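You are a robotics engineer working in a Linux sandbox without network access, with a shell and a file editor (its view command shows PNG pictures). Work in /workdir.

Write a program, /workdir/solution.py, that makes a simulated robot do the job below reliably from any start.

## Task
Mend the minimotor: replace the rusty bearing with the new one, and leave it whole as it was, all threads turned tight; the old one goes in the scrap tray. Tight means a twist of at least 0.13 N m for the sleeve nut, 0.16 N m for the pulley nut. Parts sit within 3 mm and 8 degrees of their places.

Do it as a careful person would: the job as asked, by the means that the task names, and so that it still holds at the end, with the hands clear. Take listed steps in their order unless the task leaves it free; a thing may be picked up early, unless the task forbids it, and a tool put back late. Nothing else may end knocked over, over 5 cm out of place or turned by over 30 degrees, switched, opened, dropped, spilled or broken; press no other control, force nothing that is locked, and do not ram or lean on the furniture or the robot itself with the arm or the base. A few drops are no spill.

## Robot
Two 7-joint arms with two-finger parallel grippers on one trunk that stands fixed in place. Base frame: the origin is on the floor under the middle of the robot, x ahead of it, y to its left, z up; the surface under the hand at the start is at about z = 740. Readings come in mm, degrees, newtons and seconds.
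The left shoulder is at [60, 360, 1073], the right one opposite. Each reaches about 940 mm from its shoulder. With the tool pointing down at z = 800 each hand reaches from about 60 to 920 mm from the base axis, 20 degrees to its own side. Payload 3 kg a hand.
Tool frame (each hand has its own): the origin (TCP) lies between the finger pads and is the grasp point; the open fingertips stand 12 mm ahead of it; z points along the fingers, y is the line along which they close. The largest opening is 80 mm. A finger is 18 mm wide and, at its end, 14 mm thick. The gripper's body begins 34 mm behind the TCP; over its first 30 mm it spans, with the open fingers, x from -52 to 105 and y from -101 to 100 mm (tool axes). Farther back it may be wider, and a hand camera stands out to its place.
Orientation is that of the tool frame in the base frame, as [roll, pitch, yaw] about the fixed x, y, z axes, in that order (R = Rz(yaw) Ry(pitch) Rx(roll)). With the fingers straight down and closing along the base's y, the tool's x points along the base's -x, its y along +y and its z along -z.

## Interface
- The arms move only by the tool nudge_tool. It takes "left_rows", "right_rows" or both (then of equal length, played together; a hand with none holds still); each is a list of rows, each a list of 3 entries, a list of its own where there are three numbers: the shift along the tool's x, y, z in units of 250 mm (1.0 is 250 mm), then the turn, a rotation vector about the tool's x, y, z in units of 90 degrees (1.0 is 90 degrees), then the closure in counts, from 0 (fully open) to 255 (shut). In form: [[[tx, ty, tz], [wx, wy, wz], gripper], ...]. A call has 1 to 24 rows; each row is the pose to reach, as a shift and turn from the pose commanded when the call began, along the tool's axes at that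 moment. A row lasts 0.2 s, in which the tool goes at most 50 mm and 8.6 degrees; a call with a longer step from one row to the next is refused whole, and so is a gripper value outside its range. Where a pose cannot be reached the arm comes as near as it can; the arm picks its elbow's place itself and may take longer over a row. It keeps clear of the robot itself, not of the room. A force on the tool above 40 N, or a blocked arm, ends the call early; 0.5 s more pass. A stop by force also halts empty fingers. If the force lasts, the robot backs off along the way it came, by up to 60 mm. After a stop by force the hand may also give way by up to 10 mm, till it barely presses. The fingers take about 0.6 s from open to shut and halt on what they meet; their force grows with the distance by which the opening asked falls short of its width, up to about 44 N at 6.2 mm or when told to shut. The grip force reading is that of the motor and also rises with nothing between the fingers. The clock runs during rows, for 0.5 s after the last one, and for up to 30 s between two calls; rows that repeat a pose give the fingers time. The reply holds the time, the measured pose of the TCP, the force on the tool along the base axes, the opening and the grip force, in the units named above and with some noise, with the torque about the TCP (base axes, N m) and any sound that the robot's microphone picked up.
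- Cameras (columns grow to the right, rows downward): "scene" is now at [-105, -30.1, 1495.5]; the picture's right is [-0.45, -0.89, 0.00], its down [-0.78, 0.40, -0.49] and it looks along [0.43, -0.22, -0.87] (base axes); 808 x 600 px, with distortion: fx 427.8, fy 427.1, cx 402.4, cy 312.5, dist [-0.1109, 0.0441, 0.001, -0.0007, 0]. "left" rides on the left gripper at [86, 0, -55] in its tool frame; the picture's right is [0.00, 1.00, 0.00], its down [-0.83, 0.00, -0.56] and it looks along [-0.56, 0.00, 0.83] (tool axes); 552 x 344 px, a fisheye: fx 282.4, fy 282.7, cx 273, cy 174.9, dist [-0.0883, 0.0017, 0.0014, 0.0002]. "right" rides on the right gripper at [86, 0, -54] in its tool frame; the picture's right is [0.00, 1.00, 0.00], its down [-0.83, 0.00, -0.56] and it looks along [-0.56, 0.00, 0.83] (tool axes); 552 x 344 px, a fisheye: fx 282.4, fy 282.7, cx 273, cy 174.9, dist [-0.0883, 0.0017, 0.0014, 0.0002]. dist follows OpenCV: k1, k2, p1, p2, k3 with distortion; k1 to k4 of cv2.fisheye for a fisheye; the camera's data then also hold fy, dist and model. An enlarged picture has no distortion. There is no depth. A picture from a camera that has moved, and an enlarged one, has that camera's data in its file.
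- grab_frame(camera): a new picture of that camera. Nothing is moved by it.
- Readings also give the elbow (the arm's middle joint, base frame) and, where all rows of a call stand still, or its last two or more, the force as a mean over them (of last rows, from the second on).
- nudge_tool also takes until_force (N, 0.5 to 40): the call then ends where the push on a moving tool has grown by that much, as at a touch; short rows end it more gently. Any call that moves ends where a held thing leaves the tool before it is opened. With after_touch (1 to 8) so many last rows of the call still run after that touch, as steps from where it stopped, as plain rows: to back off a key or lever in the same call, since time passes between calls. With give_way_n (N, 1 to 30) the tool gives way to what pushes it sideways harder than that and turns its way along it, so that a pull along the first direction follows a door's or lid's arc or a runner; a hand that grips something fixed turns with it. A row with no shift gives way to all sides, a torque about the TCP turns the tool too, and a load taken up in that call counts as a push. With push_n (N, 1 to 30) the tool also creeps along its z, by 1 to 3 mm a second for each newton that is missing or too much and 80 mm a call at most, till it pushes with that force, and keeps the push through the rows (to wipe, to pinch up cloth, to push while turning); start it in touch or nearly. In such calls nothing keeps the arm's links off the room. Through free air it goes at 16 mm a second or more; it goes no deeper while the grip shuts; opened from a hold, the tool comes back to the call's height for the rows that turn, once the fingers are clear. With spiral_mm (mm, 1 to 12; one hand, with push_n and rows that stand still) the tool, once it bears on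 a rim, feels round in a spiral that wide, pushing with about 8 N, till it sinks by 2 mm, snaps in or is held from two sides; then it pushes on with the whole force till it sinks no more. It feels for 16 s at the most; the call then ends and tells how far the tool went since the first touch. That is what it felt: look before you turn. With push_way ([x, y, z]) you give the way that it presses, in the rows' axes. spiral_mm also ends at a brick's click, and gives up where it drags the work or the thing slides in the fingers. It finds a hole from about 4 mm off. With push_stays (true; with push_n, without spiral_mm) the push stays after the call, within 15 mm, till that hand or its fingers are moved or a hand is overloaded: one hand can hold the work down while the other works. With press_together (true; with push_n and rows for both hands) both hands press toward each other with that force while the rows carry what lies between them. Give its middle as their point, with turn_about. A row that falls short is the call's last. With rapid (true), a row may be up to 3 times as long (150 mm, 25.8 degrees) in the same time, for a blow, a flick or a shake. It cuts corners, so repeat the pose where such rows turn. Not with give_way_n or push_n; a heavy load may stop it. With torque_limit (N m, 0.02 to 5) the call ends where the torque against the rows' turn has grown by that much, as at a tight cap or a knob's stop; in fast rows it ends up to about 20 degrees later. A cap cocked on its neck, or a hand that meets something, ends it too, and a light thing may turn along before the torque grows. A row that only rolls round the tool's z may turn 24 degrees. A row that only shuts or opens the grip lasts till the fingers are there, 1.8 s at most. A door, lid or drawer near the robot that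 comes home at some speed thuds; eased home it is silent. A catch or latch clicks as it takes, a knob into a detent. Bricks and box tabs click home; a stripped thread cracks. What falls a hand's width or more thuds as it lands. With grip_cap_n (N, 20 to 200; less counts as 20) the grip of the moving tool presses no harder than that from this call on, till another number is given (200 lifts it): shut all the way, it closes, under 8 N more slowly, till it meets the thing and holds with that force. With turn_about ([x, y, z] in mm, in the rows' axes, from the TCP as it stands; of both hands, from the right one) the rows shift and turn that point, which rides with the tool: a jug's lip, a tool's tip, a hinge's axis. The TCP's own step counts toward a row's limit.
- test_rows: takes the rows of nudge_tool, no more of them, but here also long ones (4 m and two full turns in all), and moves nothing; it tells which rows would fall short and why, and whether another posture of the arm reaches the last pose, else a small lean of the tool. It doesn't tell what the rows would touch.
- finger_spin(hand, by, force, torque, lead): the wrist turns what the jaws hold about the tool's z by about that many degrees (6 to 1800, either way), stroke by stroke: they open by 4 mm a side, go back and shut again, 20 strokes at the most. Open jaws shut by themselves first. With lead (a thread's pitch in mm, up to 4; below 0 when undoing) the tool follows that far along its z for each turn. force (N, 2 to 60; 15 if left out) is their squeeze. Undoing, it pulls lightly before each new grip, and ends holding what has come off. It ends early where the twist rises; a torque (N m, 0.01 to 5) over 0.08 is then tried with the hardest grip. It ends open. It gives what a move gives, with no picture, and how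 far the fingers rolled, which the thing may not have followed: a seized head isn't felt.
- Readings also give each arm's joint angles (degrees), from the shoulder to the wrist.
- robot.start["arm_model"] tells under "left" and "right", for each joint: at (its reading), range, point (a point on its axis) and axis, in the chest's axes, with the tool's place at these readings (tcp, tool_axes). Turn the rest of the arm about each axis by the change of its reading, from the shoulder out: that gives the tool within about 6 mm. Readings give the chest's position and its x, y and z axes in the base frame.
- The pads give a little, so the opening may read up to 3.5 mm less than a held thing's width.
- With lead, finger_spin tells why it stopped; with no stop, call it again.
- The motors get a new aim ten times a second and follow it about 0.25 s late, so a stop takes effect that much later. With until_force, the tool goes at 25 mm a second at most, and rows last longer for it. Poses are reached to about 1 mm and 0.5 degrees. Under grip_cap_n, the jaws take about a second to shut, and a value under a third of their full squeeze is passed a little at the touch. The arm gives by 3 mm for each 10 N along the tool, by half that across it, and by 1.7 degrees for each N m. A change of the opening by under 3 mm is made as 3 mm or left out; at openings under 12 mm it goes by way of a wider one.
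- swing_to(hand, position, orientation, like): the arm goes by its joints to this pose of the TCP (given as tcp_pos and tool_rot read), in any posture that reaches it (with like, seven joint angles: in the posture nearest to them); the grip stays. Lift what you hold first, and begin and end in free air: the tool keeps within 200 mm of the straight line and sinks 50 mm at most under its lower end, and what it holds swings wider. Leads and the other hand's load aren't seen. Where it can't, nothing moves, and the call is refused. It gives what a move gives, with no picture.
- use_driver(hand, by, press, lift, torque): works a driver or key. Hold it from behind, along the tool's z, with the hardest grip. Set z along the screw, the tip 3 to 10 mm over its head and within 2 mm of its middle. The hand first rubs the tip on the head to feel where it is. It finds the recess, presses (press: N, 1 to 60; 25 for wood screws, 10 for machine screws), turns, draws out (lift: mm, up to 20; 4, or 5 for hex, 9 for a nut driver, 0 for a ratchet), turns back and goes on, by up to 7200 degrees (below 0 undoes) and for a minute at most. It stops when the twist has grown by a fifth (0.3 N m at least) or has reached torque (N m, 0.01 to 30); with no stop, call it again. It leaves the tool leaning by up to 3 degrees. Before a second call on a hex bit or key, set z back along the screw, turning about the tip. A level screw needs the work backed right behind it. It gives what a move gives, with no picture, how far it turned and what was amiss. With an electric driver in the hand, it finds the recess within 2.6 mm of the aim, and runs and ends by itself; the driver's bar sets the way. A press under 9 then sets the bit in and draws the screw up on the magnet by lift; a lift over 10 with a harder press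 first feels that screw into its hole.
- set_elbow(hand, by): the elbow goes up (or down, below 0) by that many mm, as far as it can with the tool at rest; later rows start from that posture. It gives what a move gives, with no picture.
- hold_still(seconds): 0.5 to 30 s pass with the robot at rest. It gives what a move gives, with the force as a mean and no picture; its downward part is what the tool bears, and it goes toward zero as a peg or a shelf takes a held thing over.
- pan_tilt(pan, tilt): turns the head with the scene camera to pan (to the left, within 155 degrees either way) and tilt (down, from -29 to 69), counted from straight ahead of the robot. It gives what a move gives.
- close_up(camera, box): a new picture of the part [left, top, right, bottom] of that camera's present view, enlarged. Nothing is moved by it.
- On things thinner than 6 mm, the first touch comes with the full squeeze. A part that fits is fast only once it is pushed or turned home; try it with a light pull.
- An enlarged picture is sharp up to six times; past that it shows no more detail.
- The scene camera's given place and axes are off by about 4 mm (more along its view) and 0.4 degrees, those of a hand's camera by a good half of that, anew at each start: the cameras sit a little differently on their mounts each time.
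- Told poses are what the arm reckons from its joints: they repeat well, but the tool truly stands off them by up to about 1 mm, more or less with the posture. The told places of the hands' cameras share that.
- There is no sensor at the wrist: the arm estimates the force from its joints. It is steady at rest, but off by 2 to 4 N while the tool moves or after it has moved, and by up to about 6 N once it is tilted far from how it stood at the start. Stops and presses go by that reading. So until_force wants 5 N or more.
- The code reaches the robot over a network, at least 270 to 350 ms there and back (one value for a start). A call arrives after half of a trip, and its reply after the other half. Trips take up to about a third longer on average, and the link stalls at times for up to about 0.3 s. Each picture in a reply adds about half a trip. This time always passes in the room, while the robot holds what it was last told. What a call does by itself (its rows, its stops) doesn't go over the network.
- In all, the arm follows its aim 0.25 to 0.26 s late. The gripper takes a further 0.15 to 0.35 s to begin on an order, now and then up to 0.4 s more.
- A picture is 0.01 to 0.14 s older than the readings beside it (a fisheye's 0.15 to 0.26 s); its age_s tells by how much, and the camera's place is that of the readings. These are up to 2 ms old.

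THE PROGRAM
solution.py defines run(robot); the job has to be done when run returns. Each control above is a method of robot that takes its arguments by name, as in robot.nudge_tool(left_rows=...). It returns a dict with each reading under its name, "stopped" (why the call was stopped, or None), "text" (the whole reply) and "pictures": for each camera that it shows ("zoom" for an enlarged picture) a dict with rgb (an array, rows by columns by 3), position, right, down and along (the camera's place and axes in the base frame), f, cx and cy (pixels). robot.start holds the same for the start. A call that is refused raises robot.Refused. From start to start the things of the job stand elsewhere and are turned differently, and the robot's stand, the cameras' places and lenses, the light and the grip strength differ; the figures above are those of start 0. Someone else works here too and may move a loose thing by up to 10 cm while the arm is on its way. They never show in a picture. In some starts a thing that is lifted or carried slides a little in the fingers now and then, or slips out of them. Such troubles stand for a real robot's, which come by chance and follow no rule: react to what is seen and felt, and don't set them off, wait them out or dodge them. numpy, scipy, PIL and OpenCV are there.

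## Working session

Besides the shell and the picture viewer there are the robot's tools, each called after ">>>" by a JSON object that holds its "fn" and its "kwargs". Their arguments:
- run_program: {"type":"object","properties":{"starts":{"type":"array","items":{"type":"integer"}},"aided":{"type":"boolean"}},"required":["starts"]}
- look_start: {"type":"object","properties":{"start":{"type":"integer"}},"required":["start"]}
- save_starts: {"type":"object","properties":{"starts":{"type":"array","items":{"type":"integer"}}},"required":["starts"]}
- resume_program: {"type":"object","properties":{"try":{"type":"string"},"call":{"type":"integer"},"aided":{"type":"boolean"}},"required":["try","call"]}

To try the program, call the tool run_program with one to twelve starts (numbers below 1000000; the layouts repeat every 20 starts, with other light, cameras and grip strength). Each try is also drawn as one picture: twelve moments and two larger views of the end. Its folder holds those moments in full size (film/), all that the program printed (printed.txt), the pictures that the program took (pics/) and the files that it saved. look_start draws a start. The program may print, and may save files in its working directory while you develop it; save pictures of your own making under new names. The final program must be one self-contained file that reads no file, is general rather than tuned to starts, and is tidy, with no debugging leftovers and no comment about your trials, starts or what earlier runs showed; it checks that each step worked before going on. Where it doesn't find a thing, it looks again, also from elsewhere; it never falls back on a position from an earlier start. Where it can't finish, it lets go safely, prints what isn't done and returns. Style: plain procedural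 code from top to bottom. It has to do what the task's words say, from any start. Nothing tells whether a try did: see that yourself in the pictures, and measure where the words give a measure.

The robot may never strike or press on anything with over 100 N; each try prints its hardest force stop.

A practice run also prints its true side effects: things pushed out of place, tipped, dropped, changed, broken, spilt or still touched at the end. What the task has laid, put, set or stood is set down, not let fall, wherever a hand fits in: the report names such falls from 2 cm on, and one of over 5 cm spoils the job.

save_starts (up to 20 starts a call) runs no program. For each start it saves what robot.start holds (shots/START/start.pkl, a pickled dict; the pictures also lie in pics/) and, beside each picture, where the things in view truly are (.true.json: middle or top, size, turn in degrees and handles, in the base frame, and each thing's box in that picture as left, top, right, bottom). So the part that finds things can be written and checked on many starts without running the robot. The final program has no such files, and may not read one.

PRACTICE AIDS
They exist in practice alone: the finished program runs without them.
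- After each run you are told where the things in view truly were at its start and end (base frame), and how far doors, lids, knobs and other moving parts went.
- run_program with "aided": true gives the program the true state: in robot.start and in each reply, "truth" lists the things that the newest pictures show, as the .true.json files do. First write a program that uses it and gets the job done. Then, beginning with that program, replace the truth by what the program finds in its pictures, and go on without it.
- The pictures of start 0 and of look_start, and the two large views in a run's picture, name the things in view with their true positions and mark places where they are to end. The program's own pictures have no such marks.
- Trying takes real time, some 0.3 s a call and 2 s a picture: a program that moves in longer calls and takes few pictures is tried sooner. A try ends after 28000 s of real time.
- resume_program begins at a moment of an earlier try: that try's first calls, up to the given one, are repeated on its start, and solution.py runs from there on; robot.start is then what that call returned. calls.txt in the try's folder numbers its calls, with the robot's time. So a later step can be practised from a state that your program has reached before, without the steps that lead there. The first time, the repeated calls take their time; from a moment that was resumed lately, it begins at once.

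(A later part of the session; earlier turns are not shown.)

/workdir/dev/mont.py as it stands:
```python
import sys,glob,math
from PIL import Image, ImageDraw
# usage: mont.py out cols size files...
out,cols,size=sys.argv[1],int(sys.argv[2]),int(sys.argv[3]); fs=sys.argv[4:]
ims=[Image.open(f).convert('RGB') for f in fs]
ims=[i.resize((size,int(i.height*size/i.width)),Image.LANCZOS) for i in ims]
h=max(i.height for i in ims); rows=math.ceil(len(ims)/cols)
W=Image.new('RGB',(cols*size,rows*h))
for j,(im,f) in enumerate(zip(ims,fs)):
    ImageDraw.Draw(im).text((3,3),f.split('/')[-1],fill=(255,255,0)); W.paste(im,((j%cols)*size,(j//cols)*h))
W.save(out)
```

View /workdir/view/a.png

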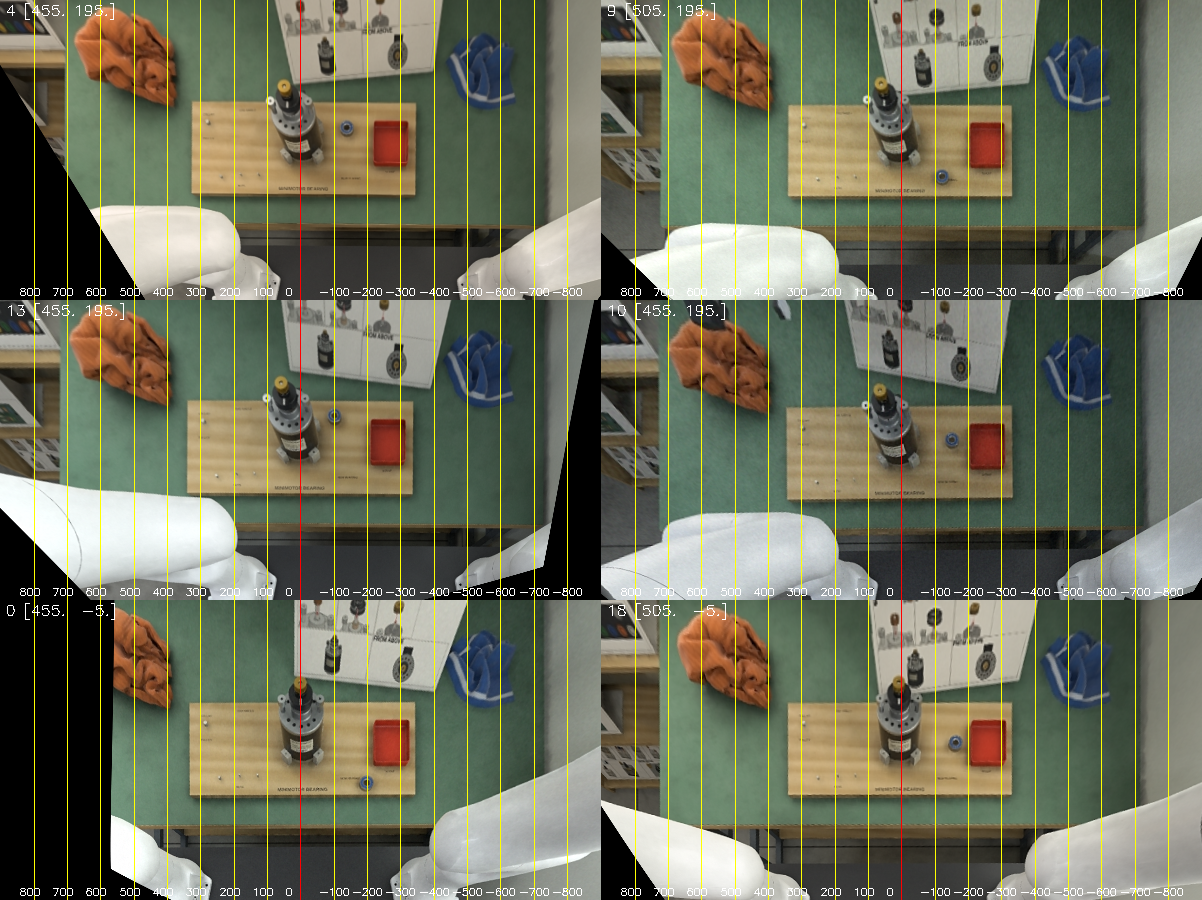

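```bash
cd /workdir; for s in 0 1 6 8 11 12 14; do echo == $s; python3 dev/lg.py 023_start$s 42 | grep -E "measure_grip met|!|spiral" | cut -c1-150| grep -v "! \(park\|put\|handle\|take\|go_over\)" | sed 's/pose \[[^]]*\] //'; done | cut -c1-130
```

```text
== 0
67 163.3 m020 measure_grip met 0.75 off [-0.55 0.23 -0.28 -0. -0.05]
87 195.4 m024 measure_grip met 0.63 off [0.14 -0.67 0.85 0. -0.1]
106 227.9 m027 measure_grip met 0.22 off [-0.15 -7.78 -4.65 -0. -3.41]
108 229.8 m028 measure_grip met 0.30 off [-0.33 -6.84 -4.09 -0. -3.04]
112 240.4 . l 3r {'push_n': 8 'spiral_mm': 3 'push_way': [-0.05 0.0 1.0]} [514.2 275.0 773.5] [180.0 -3.2 89.9] F [1.9 1.0 3.7] M 
115 243.3 ! check_place Dropped the collar doesn't stand where it was put
126 260.2 m032 measure_grip met 0.34 off [-0.39 -5.77 -3.69 -0. -2.26]
130 269.5 . l 3r {'push_n': 8 'spiral_mm': 3 'push_way': [-0.04 -0.0 1.0]} [514.2 275.8 774.0] [-179.9 -2.0 89.9] F [0.6 -0.3 2.3]
133 272.7 ! check_place Dropped the collar doesn't stand where it was put
144 289.5 m036 measure_grip met 0.23 off [-0.14 -10.1 -6.58 0. -5.48]
146 291.4 m037 measure_grip met 0.24 off [-0.28 -9. -5.78 0. -5.01]
147 293.3 ! measure_grip Trouble the collar isn't to be made out in the fingers
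== 1
67 157.6 m020 measure_grip met 0.75 off [0.45 -0.45 -0.46 0. 0.17]
87 188.1 m024 measure_grip met 0.61 off [0.63 -0.99 0.13 0. 0.18]
92 194.7 ! check_place Dropped the pulley doesn't stand where it was put
103 210.6 m027 measure_grip met 0.61 off [0.71 -0.68 -0.37 0. 0.1]
122 241.5 m030 measure_grip met 0.67 off [-0.15 -0.12 0.27 0. -0.33]
155 346.5 m034 measure_grip met 0.25 off [0.07 -0.41 0.05 -0. 0.09]
157 348.2 m035 measure_grip met 0.29 off [0.91 -0.87 -0.96 0. 2.64]
189 452.3 m039 measure_grip met 0.29 off [-0.31 -0.36 -0.23 -0. 0.]
209 485.4 m043 measure_grip met 0.64 off [0.37 0.4 -0.96 0.41 0.21]
229 515.7 ! clear_pose Trouble there is no room for the hand at the rusty bearing
229 515.7 ! scrap Trouble there is no room for the hand at the rusty bearing
== 6
68 164.8 m020 measure_grip met 0.76 off [-0.24 -0.74 -0.28 0. 0.01]
88 197.4 m024 measure_grip met 0.63 off [0.65 -0.67 1.06 0. 0.13]
107 230.1 m027 measure_grip met 0.62 off [-0.24 -0.34 0.79 0. -0.14]
140 337.5 m031 measure_grip met 0.35 off [-0.17 -0.52 0.07 -0. -0.02]
172 444.0 m035 measure_grip met 0.33 off [7.65 -4.62 -5.09 0. -2.01]
178 452.6 ! check_place Dropped the right sleeve nut doesn't stand where it was put
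189 468.7 m039 measure_grip met 0.20 off [-4.11 1.61 1.96 0. 0.9]
191 470.5 m040 measure_grip met 0.17 off [-4.33 1.72 2.27 0. 1.09]
192 472.5 ! measure_grip Trouble the right sleeve nut isn't to be made out in the fingers
== 8
67 161.7 m020 measure_grip met 0.75 off [0.86 0.13 -0.3 0. -0.17]
87 193.0 m024 measure_grip met 0.58 off [0.43 -0.78 0.82 -0. -0.32]
106 224.8 m027 measure_grip met 0.39 off [-0.04 -0.92 0.18 0. -0.21]
139 331.3 m031 measure_grip met 0.26 off [-0.11 -0.09 0.97 -0. -0.54]
141 333.1 m032 measure_grip met 0.21 off [-0.23 -0.03 0.74 -0. -0.76]
142 335.0 ! measure_grip Trouble the left sleeve nut isn't to be made out in the fingers
== 11
67 162.0 m020 measure_grip met 0.35 off [4.29 3.04 -3.33 0. -1.45]
71 172.4 . l 3r {'push_n': 8 'spiral_mm': 3 'push_way': [-0.03 -0.0 1.0]} [356.5 335.2 771.2] [179.9 -1.5 -150.1] F [1.2 -0.8 -0.2
74 175.2 ! check_place Dropped the pulley nut doesn't stand where it was put
85 192.6 m024 measure_grip met 0.81 off [-0.15 0.83 -0.76 -0. -0.02]
105 224.0 m028 measure_grip met 0.59 off [0.02 0.52 0.21 0. -0.09]
124 255.9 m031 measure_grip met 0.64 off [-0.06 -0.94 0.17 0. -0.52]
157 362.0 m035 measure_grip met 0.30 off [0.51 -0.17 -0.73 0. 0.54]
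161 374.7 . l 3r {'push_n': 8 'spiral_mm': 3 'push_way': [0.01 0.0 1.0]} [361.6 276.6 792.5] [179.2 0.8 150.2] F [0.9 1.0 2.5] M [
190 473.2 m039 measure_grip met 0.31 off [-0.04 0.47 -0.64 -0. -0.15]
210 507.4 m043 measure_grip met 0.63 off [-0.27 0.44 -0.43 -0.01 0.2]
235 547.8 m047 measure_grip met 0.62 off [0.35 0.27 0.08 0. -0.66]
244 559.9 ! clear_pose Trouble there is no room for the hand at the new bearing
== 12
67 159.7 m020 measure_grip met 0.29 off [6.94 4.08 -5.13 0. -2.54]
71 175.3 . l 3r {'push_n': 8 'spiral_mm': 3 'push_way': [-0.04 0.0 1.0]} [338.8 279.8 771.1] [179.8 -2.0 -149.0] F [0.7 0.6 -0.6] 
74 178.0 ! check_place Dropped the pulley nut doesn't stand where it was put
95 212.0 m026 measure_grip met 0.17 off [0.44 0.62 -0.71 0. -0.15]
97 213.8 m027 measure_grip met 0.22 off [0.19 0.42 -0.64 -0. -0.04]
98 215.6 ! measure_grip Trouble the pulley nut isn't to be made out in the fingers
== 14
67 168.4 m020 measure_grip met 0.81 off [-0.2 0.09 -0.86 -0. 0.38]
97 217.2 m025 measure_grip met 0.63 off [0.5 -0.76 -0.61 0. -0.22]
116 250.5 m028 measure_grip met 0.27 off [-0.13 -8.06 -5.39 -0. -3.44]
118 252.6 m029 measure_grip met 0.28 off [-0.39 -4.87 -3.32 0. -3.66]
119 254.7 ! measure_grip Trouble the collar isn't to be made out in the fingers
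```

```bash
cd /workdir/runs; python3 ../dev/mont.py ../view/a.png 4 500 023_start1/m034.jpg 023_start6/m035.jpg 023_start8/m031.jpg 023_start8/m032.jpg 023_start12/m026.jpg 023_start8/m027.jpg 023_start1/m025.jpg 023_start1/m046.jpg; cd ..; python3 dev/lg.py 023_start1 86 93 1; python3 dev/lg.py 023_start1 213 230 1 | cut -c1-170
```

```text
86 188.1 . l 7r [484.7 323.7 801.2] [179.9 0.0 180.0] F [-0.7 0.9 -1.8] M [0.01] w 27.4 g 46.8
87 188.1 m024 measure_grip met 0.61 pose [485.28 322.86 773.42 0.02 0.2] off [0.63 -0.99 0.13 0. 0.18]
88 190.0 . l 3r [484.2 324.4 788.5] [179.9 0.5 180.0] F [-0.4 0.2 -1.6] M [0.07] w 27.4 g 47.3
89 191.8 . l 5r {uf: 6} [484.3 324.8 784.1] [-179.9 0.4 179.9] F [0.4 0.8 -2.9] M [0.02] w 27.4 g 46.6 STOP r5 touch
90 193.2 . l 1r [484.3 324.8 784.1] [-179.9 0.4 179.9] F [-0.5 0.6 -1.7] M [0.02] w 37.5 g 0.1
91 194.7 . l 4r [484.1 324.7 819.1] [-179.9 0.4 179.9] F [-0.2 0.1 -1.8] M [0.0] w 37.5 g 0.1
92 194.7 m025 sight met 0.72 pose [484.24 328.42 756.88 0.45 0.] off [-0.84 4.56 -0.12 0. 0.]
92 194.7 ! check_place Dropped the pulley doesn't stand where it was put
92 194.7 ! park Dropped the pulley doesn't stand where it was put
92 194.7 PRINT the pulley doesn't stand where it was put; trying again
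93 198.6 . l 13r [484.2 324.8 987.4] [-179.9 0.4 179.9] F [0.3 -0.2 -1.2] M [-0.08] w 37.5 g 0.0
93 198.6 > take pulley
213 492.3 . l 4r [534.8 207.7 823.6] [-179.9 -42.0 -120.0] F [0.5 -0.1 0.4] M [-0.13] w 61.6 g 0.1
214 492.3 m044 sight met 0.64 pose [534.63 207.85 756.51 0.67 0.] off [-0.17 -0.5 -0.48 -0.04 0.]
214 492.3 ===== 7 look at the rusty bearing
214 492.3 > look_inside right
215 494.8 . l 6r [534.3 207.8 987.3] [-179.9 -41.9 -120.0] F [0.8 1.3 -0.2] M [-0.08] w 61.6 g 0.0
216 497.8 . l 11r [421.2 470.6 1107.4] [180.0 -0.4 179.8] F [1.3 -1.8 -0.3] M [-0.04] w 61.6 g 0.0
217 502.1 . r 17r [503.9 44.9 986.5] [-180.0 -42.1 120.1] F [-1.5 0.6 1.4] M [-0.04] w 79.9 g 0.0
218 503.3 . r 2r [504.7 44.7 967.5] [-180.0 -42.1 120.1] F [-2.5 1.4 2.4] M [0.12] w 79.9 g 0.1
219 503.3 m045 sight_motor met 0.55 pose [504.53 44.29 756.99 0.42 -0.] off [0.33 -0.29 0. 0.23 -0.]
219 503.3 ===== 8 scrap the rusty bearing
219 503.3 > take rusty bearing
220 505.2 . r 1r [504.8 44.6 967.6] [-180.0 -42.0 120.1] F [-2.5 1.4 2.3] M [0.12] w 51.9 g 0.1
221 506.6 . r 3r [504.1 44.2 917.1] [-180.0 -42.1 120.1] F [-3.2 0.5 1.5] M [-0.08] w 51.9 g 0.1
222 506.6 m046 sight met 0.50 pose [504.75 44.52 865. 0.19 -0.] off [0.54 -0.06 0.01 -0. -0.]
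223 508.4 . r 3r [505.2 44.3 901.6] [179.9 -42.0 120.6] F [-3.5 0.4 4.0] M [-0.07] w 51.9 g 0.0
224 510.4 . r 6r {uf: 8} [504.6 44.3 882.0] [179.9 -42.0 120.6] F [-2.3 0.0 2.3] M [0.01] w 51.9 g 0.0
225 512.1 . r 1r [504.9 44.5 882.1] [179.9 -42.0 120.6] F [-2.3 0.7 2.2] M [0.11] w 38.6 g 46.7
226 513.9 . r 5r {uf: 30} [504.5 44.9 888.0] [179.9 -42.0 120.6] F [-2.3 -0.4 1.3] M [-0.41] w 38.6 g 46.3 ['heard: pop']
227 515.7 . r 5r {uf: 15} [504.2 45.1 905.6] [179.9 -42.0 120.6] F [-2.1 0.6 0.1] M [-0.18] w 38.6 g 47.0
227 515.7 > scrap rusty bearing
228 515.7 . test right hand would fall short: row 6 (row 6: joint 5 6 at its end (1 is at the shoulder); short by 1.0 mm and 9.0 degrees; another posture of the arm reach
229 515.7 . test right hand would fall short: row 6 (row 6: joint 5 6 at its end (1 is at the shoulder); short by 2.0 mm and 9.0 degrees; another posture of the arm reach
229 515.7 ! clear_pose Trouble there is no room for the hand at the rusty bearing
229 515.7 ! scrap Trouble there is no room for the hand at the rusty bearing
229 515.7 ! handle Trouble there is no room for the hand at the rusty bearing
229 515.7 PRINT Stopped: there is no room for the hand at the rusty bearing. Not done: scrap the rusty bearing press on the new bearing look at the new bearing put back t
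229 515.7 > withdraw
230 517.6 . l 2r [419.9 469.8 1107.0] [-180.0 0.0 179.9] F [0.0 0.3 -0.5] M [-0.09] w 61.6 g 0.1
```

View /workdir/view/a.png

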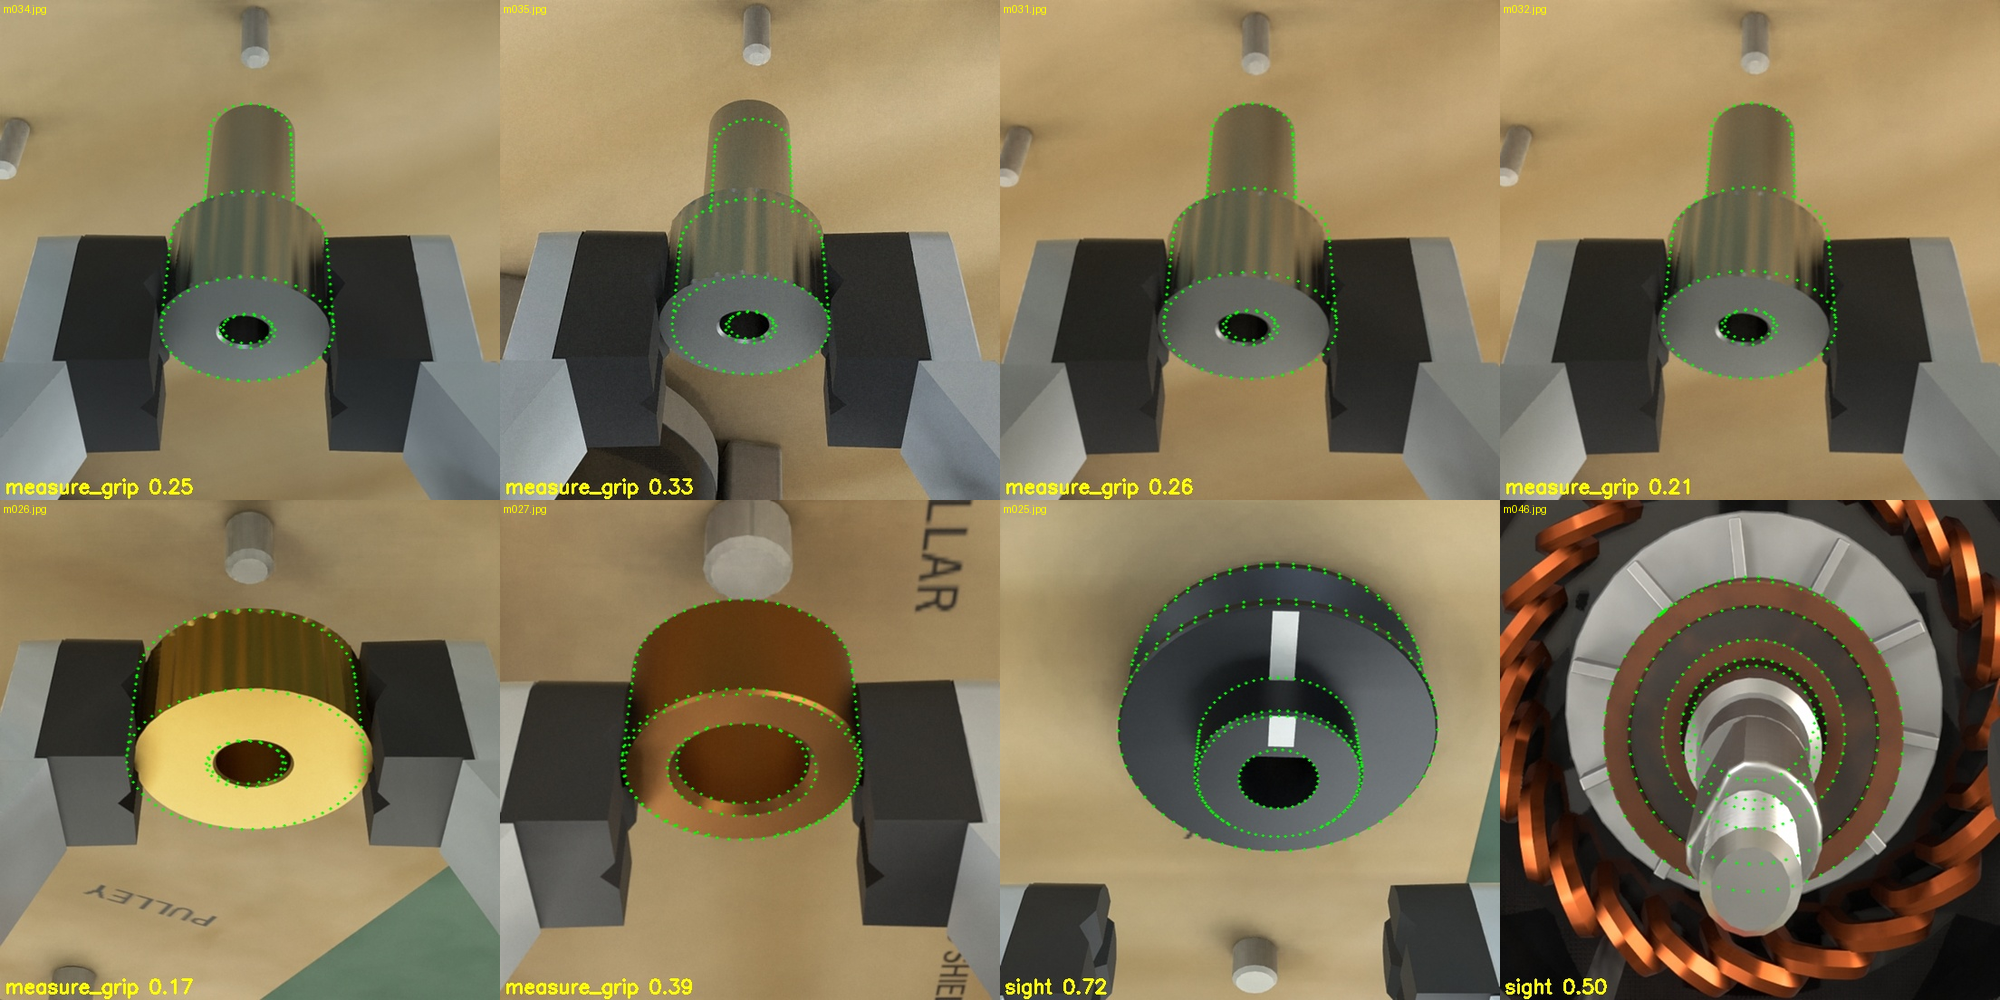

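```bash
cd /workdir; python3 dev/lg.py 023_start2 60 74 1 | cut -c1-190; python3 dev/lg.py 023_start14 80 92 1 | cut -c1-170;  python3 dev/lg.py 023_start11 240 246 1 | cut -c1-250
```

```text
60 156.0 . l 2r [504.9 -3.9 945.8] [179.9 0.1 -150.4] F [-0.2 0.2 2.1] M [-0.08] w 36.5 g 0.1
61 157.7 . l 1r [504.9 -3.8 946.0] [-179.6 -0.1 -150.4] F [-1.3 -1.0 0.8] M [-0.13] w 26.4 g 45.1
62 159.8 . l 6r {uf: 6} [504.9 -3.6 952.7] [179.9 0.1 -149.9] F [-0.7 -1.6 0.5] M [-0.26] w 26.4 g 44.9
63 161.1 . l 2r {uf: 15} [504.8 -3.6 954.6] [179.9 0.1 -149.9] F [-0.4 0.0 -0.6] M [-0.3] w 26.4 g 45.0
63 161.1 > park pulley nut
63 161.1 > put pulley nut [406.23 236.18 756.99 0.1 0.] 765.99 30.04
64 162.6 . l 2r [504.2 -3.3 988.1] [180.0 -0.2 -149.9] F [-0.6 0.3 0.6] M [-0.1] w 0.0 g 35.0 STOP r2 the held thing left the tool
64 162.6 ! put Dropped the pulley nut slipped out
64 162.6 ! park Dropped the pulley nut slipped out
64 162.6 PRINT the pulley nut slipped out; trying again
65 164.2 . l 1r [504.3 -3.3 987.9] [180.0 -0.2 -149.9] F [-0.5 0.1 0.5] M [-0.1] w 37.0 g 0.1 ['heard: thud']
66 165.6 . l 2r [504.3 -3.3 987.9] [180.0 -0.2 -149.9] F [-0.4 0.2 0.5] M [-0.1] w 37.0 g 0.1
66 165.6 > take pulley nut
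67 166.8 . l 2r [504.5 -3.2 981.2] [180.0 -0.2 -149.9] F [0.2 -0.1 1.9] M [0.08] w 37.0 g 0.0
68 166.8 m020 sight met 0.06 pose [499.01 -7.24 931.99 0.1 -0.] off [-5.73 -3.66 0. -0. 0.]
68 166.8 > search pulley nut
69 168.8 . l 2r [504.4 -3.3 987.0] [180.0 -0.2 -149.9] F [0.8 -0.4 1.5] M [-0.26] w 37.0 g 0.2
70 171.1 . l 7r [525.0 -3.8 986.9] [-179.9 -33.7 -179.9] F [2.2 0.0 1.0] M [0.1] w 37.0 g 0.1
72 171.1 m021 sight met 0.83 pose [420.67 58.06 756.97 0.1 0.] off [0.42 0.64 -0.03 0. 0.]
72 171.1 ! clear_pose Trouble there is no room for the hand at the pulley nut
72 171.1 ! go_over Trouble there is no room for the hand at the pulley nut
72 171.1 ! take Trouble there is no room for the hand at the pulley nut
72 171.1 ! handle Trouble there is no room for the hand at the pulley nut
72 171.1 PRINT Stopped: there is no room for the hand at the pulley nut. Not done: take off the pulley nut take off the pulley take off the collar take off the left sleeve nut take off the r
72 171.1 > withdraw
73 176.9 . l 16r [420.2 469.9 1107.8] [-180.0 0.0 179.9] F [-1.8 -0.9 2.4] M [-0.08] w 37.0 g 0.0
74 178.2 . r 2r [420.4 -470.5 1107.1] [179.8 -0.1 -179.9] F [0.7 0.1 -0.9] M [-0.17] w 79.9 g 0.0
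74 178.2 END
80 190.1 . l 6r {uf: 8} [453.4 93.9 927.1] [-179.6 0.2 179.7] F [-2.3 1.7 -0.5] M [0.05] w 36.7 g 0.1
81 191.6 . l 1r [453.7 94.6 926.9] [-179.6 0.2 179.7] F [-1.7 3.6 -1.7] M [0.13] w 27.7 g 46.8
82 193.4 . l 5r {uf: 30} [453.6 94.5 931.7] [179.8 0.1 179.8] F [1.0 1.7 -3.2] M [-0.06] w 27.7 g 46.5
83 195.6 . l 6r {uf: 15} [453.7 93.8 955.6] [179.9 0.1 179.7] F [-2.7 0.6 -3.8] M [-0.1] w 27.7 g 46.8
83 195.6 > park pulley
83 195.6 > put pulley [433.3 374.48 756.95 0.01 0.] 756.95 -0.26
84 196.9 . l 2r [454.0 94.1 986.8] [179.9 0.2 179.7] F [-0.6 -0.5 -0.3] M [-0.08] w 0.0 g 36.6 STOP r2 the held thing left the tool
84 196.9 ! put Dropped the pulley slipped out
84 196.9 ! park Dropped the pulley slipped out
84 196.9 PRINT the pulley slipped out; trying again
85 198.4 . l 1r [454.0 94.2 986.7] [179.9 0.1 179.7] F [-0.7 -0.4 -0.4] M [-0.09] w 38.1 g 0.1
86 199.7 . l 2r [454.0 94.2 986.7] [179.9 0.1 179.7] F [-0.7 -0.5 -0.3] M [-0.09] w 38.1 g 0.1
86 199.7 > take pulley
87 200.9 . l 2r [453.7 93.8 962.4] [179.9 0.1 179.7] F [-0.5 -0.9 -1.1] M [0.15] w 38.1 g 0.0
88 200.9 m024 sight met 0.50 pose [453.82 94.95 898.71 -0.25 -0.] off [0.2 1.17 -0.24 -0. -0.]
89 203.1 . l 3r [453.9 94.3 946.8] [179.9 0.1 179.7] F [-3.0 -1.1 -0.5] M [0.24] w 38.1 g 0.0
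90 205.2 . l 6r {uf: 8} [453.7 95.0 926.8] [-179.7 0.1 179.8] F [-0.4 1.1 -1.8] M [-0.06] w 38.1 g 0.1
91 206.7 . l 1r [453.8 95.1 927.0] [-179.7 0.1 179.8] F [-0.4 1.2 -1.5] M [-0.06] w 27.4 g 47.2
92 208.6 . l 5r {uf: 30} [453.5 95.2 933.0] [179.8 0.1 179.8] F [1.0 -2.1 -2.3] M [0.03] w 27.4 g 47.9
240 554.6 m048 sight met 0.66 pose [402.34 -116.61 760.98 0.19 -0.] off [0.23 0.03 -0.02 -0. -0.]
240 554.6 ===== 9 press on the new bearing
240 554.6 > take new bearing
240 554.6 > search new bearing
241 557.2 . r 6r [401.3 -116.8 987.3] [-179.9 -42.9 120.1] F [-1.4 -0.4 2.5] M [-0.22] w 51.9 g 0.0
242 559.9 . r 9r [474.9 -74.3 987.1] [179.9 -34.1 -179.7] F [-1.4 0.7 -0.1] M [0.05] w 51.9 g 0.0
244 559.9 m049 sight met 0.81 pose [489.85 -7.97 756.88 0.11 0.] off [0.85 0.99 -0.12 0. 0.]
244 559.9 ! clear_pose Trouble there is no room for the hand at the new bearing
244 559.9 ! go_over Trouble there is no room for the hand at the new bearing
244 559.9 ! take Trouble there is no room for the hand at the new bearing
244 559.9 ! handle Trouble there is no room for the hand at the new bearing
244 559.9 PRINT Stopped: there is no room for the hand at the new bearing. Not done: press on the new bearing look at the new bearing put back the end shield put back the right sleeve nut put back the left sleeve nut put back the collar put back the 
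244 559.9 > withdraw
245 562.7 . l 2r [419.8 470.3 1106.2] [-179.9 -0.2 -179.8] F [0.1 -0.1 1.1] M [0.01] w 61.8 g 0.1
246 566.1 . r 13r [419.6 -470.3 1106.9] [179.9 0.1 -180.0] F [-0.8 2.3 1.2] M [-0.14] w 51.9 g 0.0
246 566.1 END
```

```bash
cd /workdir; ls runs/023_start2/pics | tail -8; python3 dev/mont.py view/a.png 3 560 $(ls runs/023_start2/pics/*.png | tail -3)
```

```text
057_zoom.json
057_zoom.png
090_zoom.json
090_zoom.png
093_left.json
093_left.png
094_zoom.json
094_zoom.png
```

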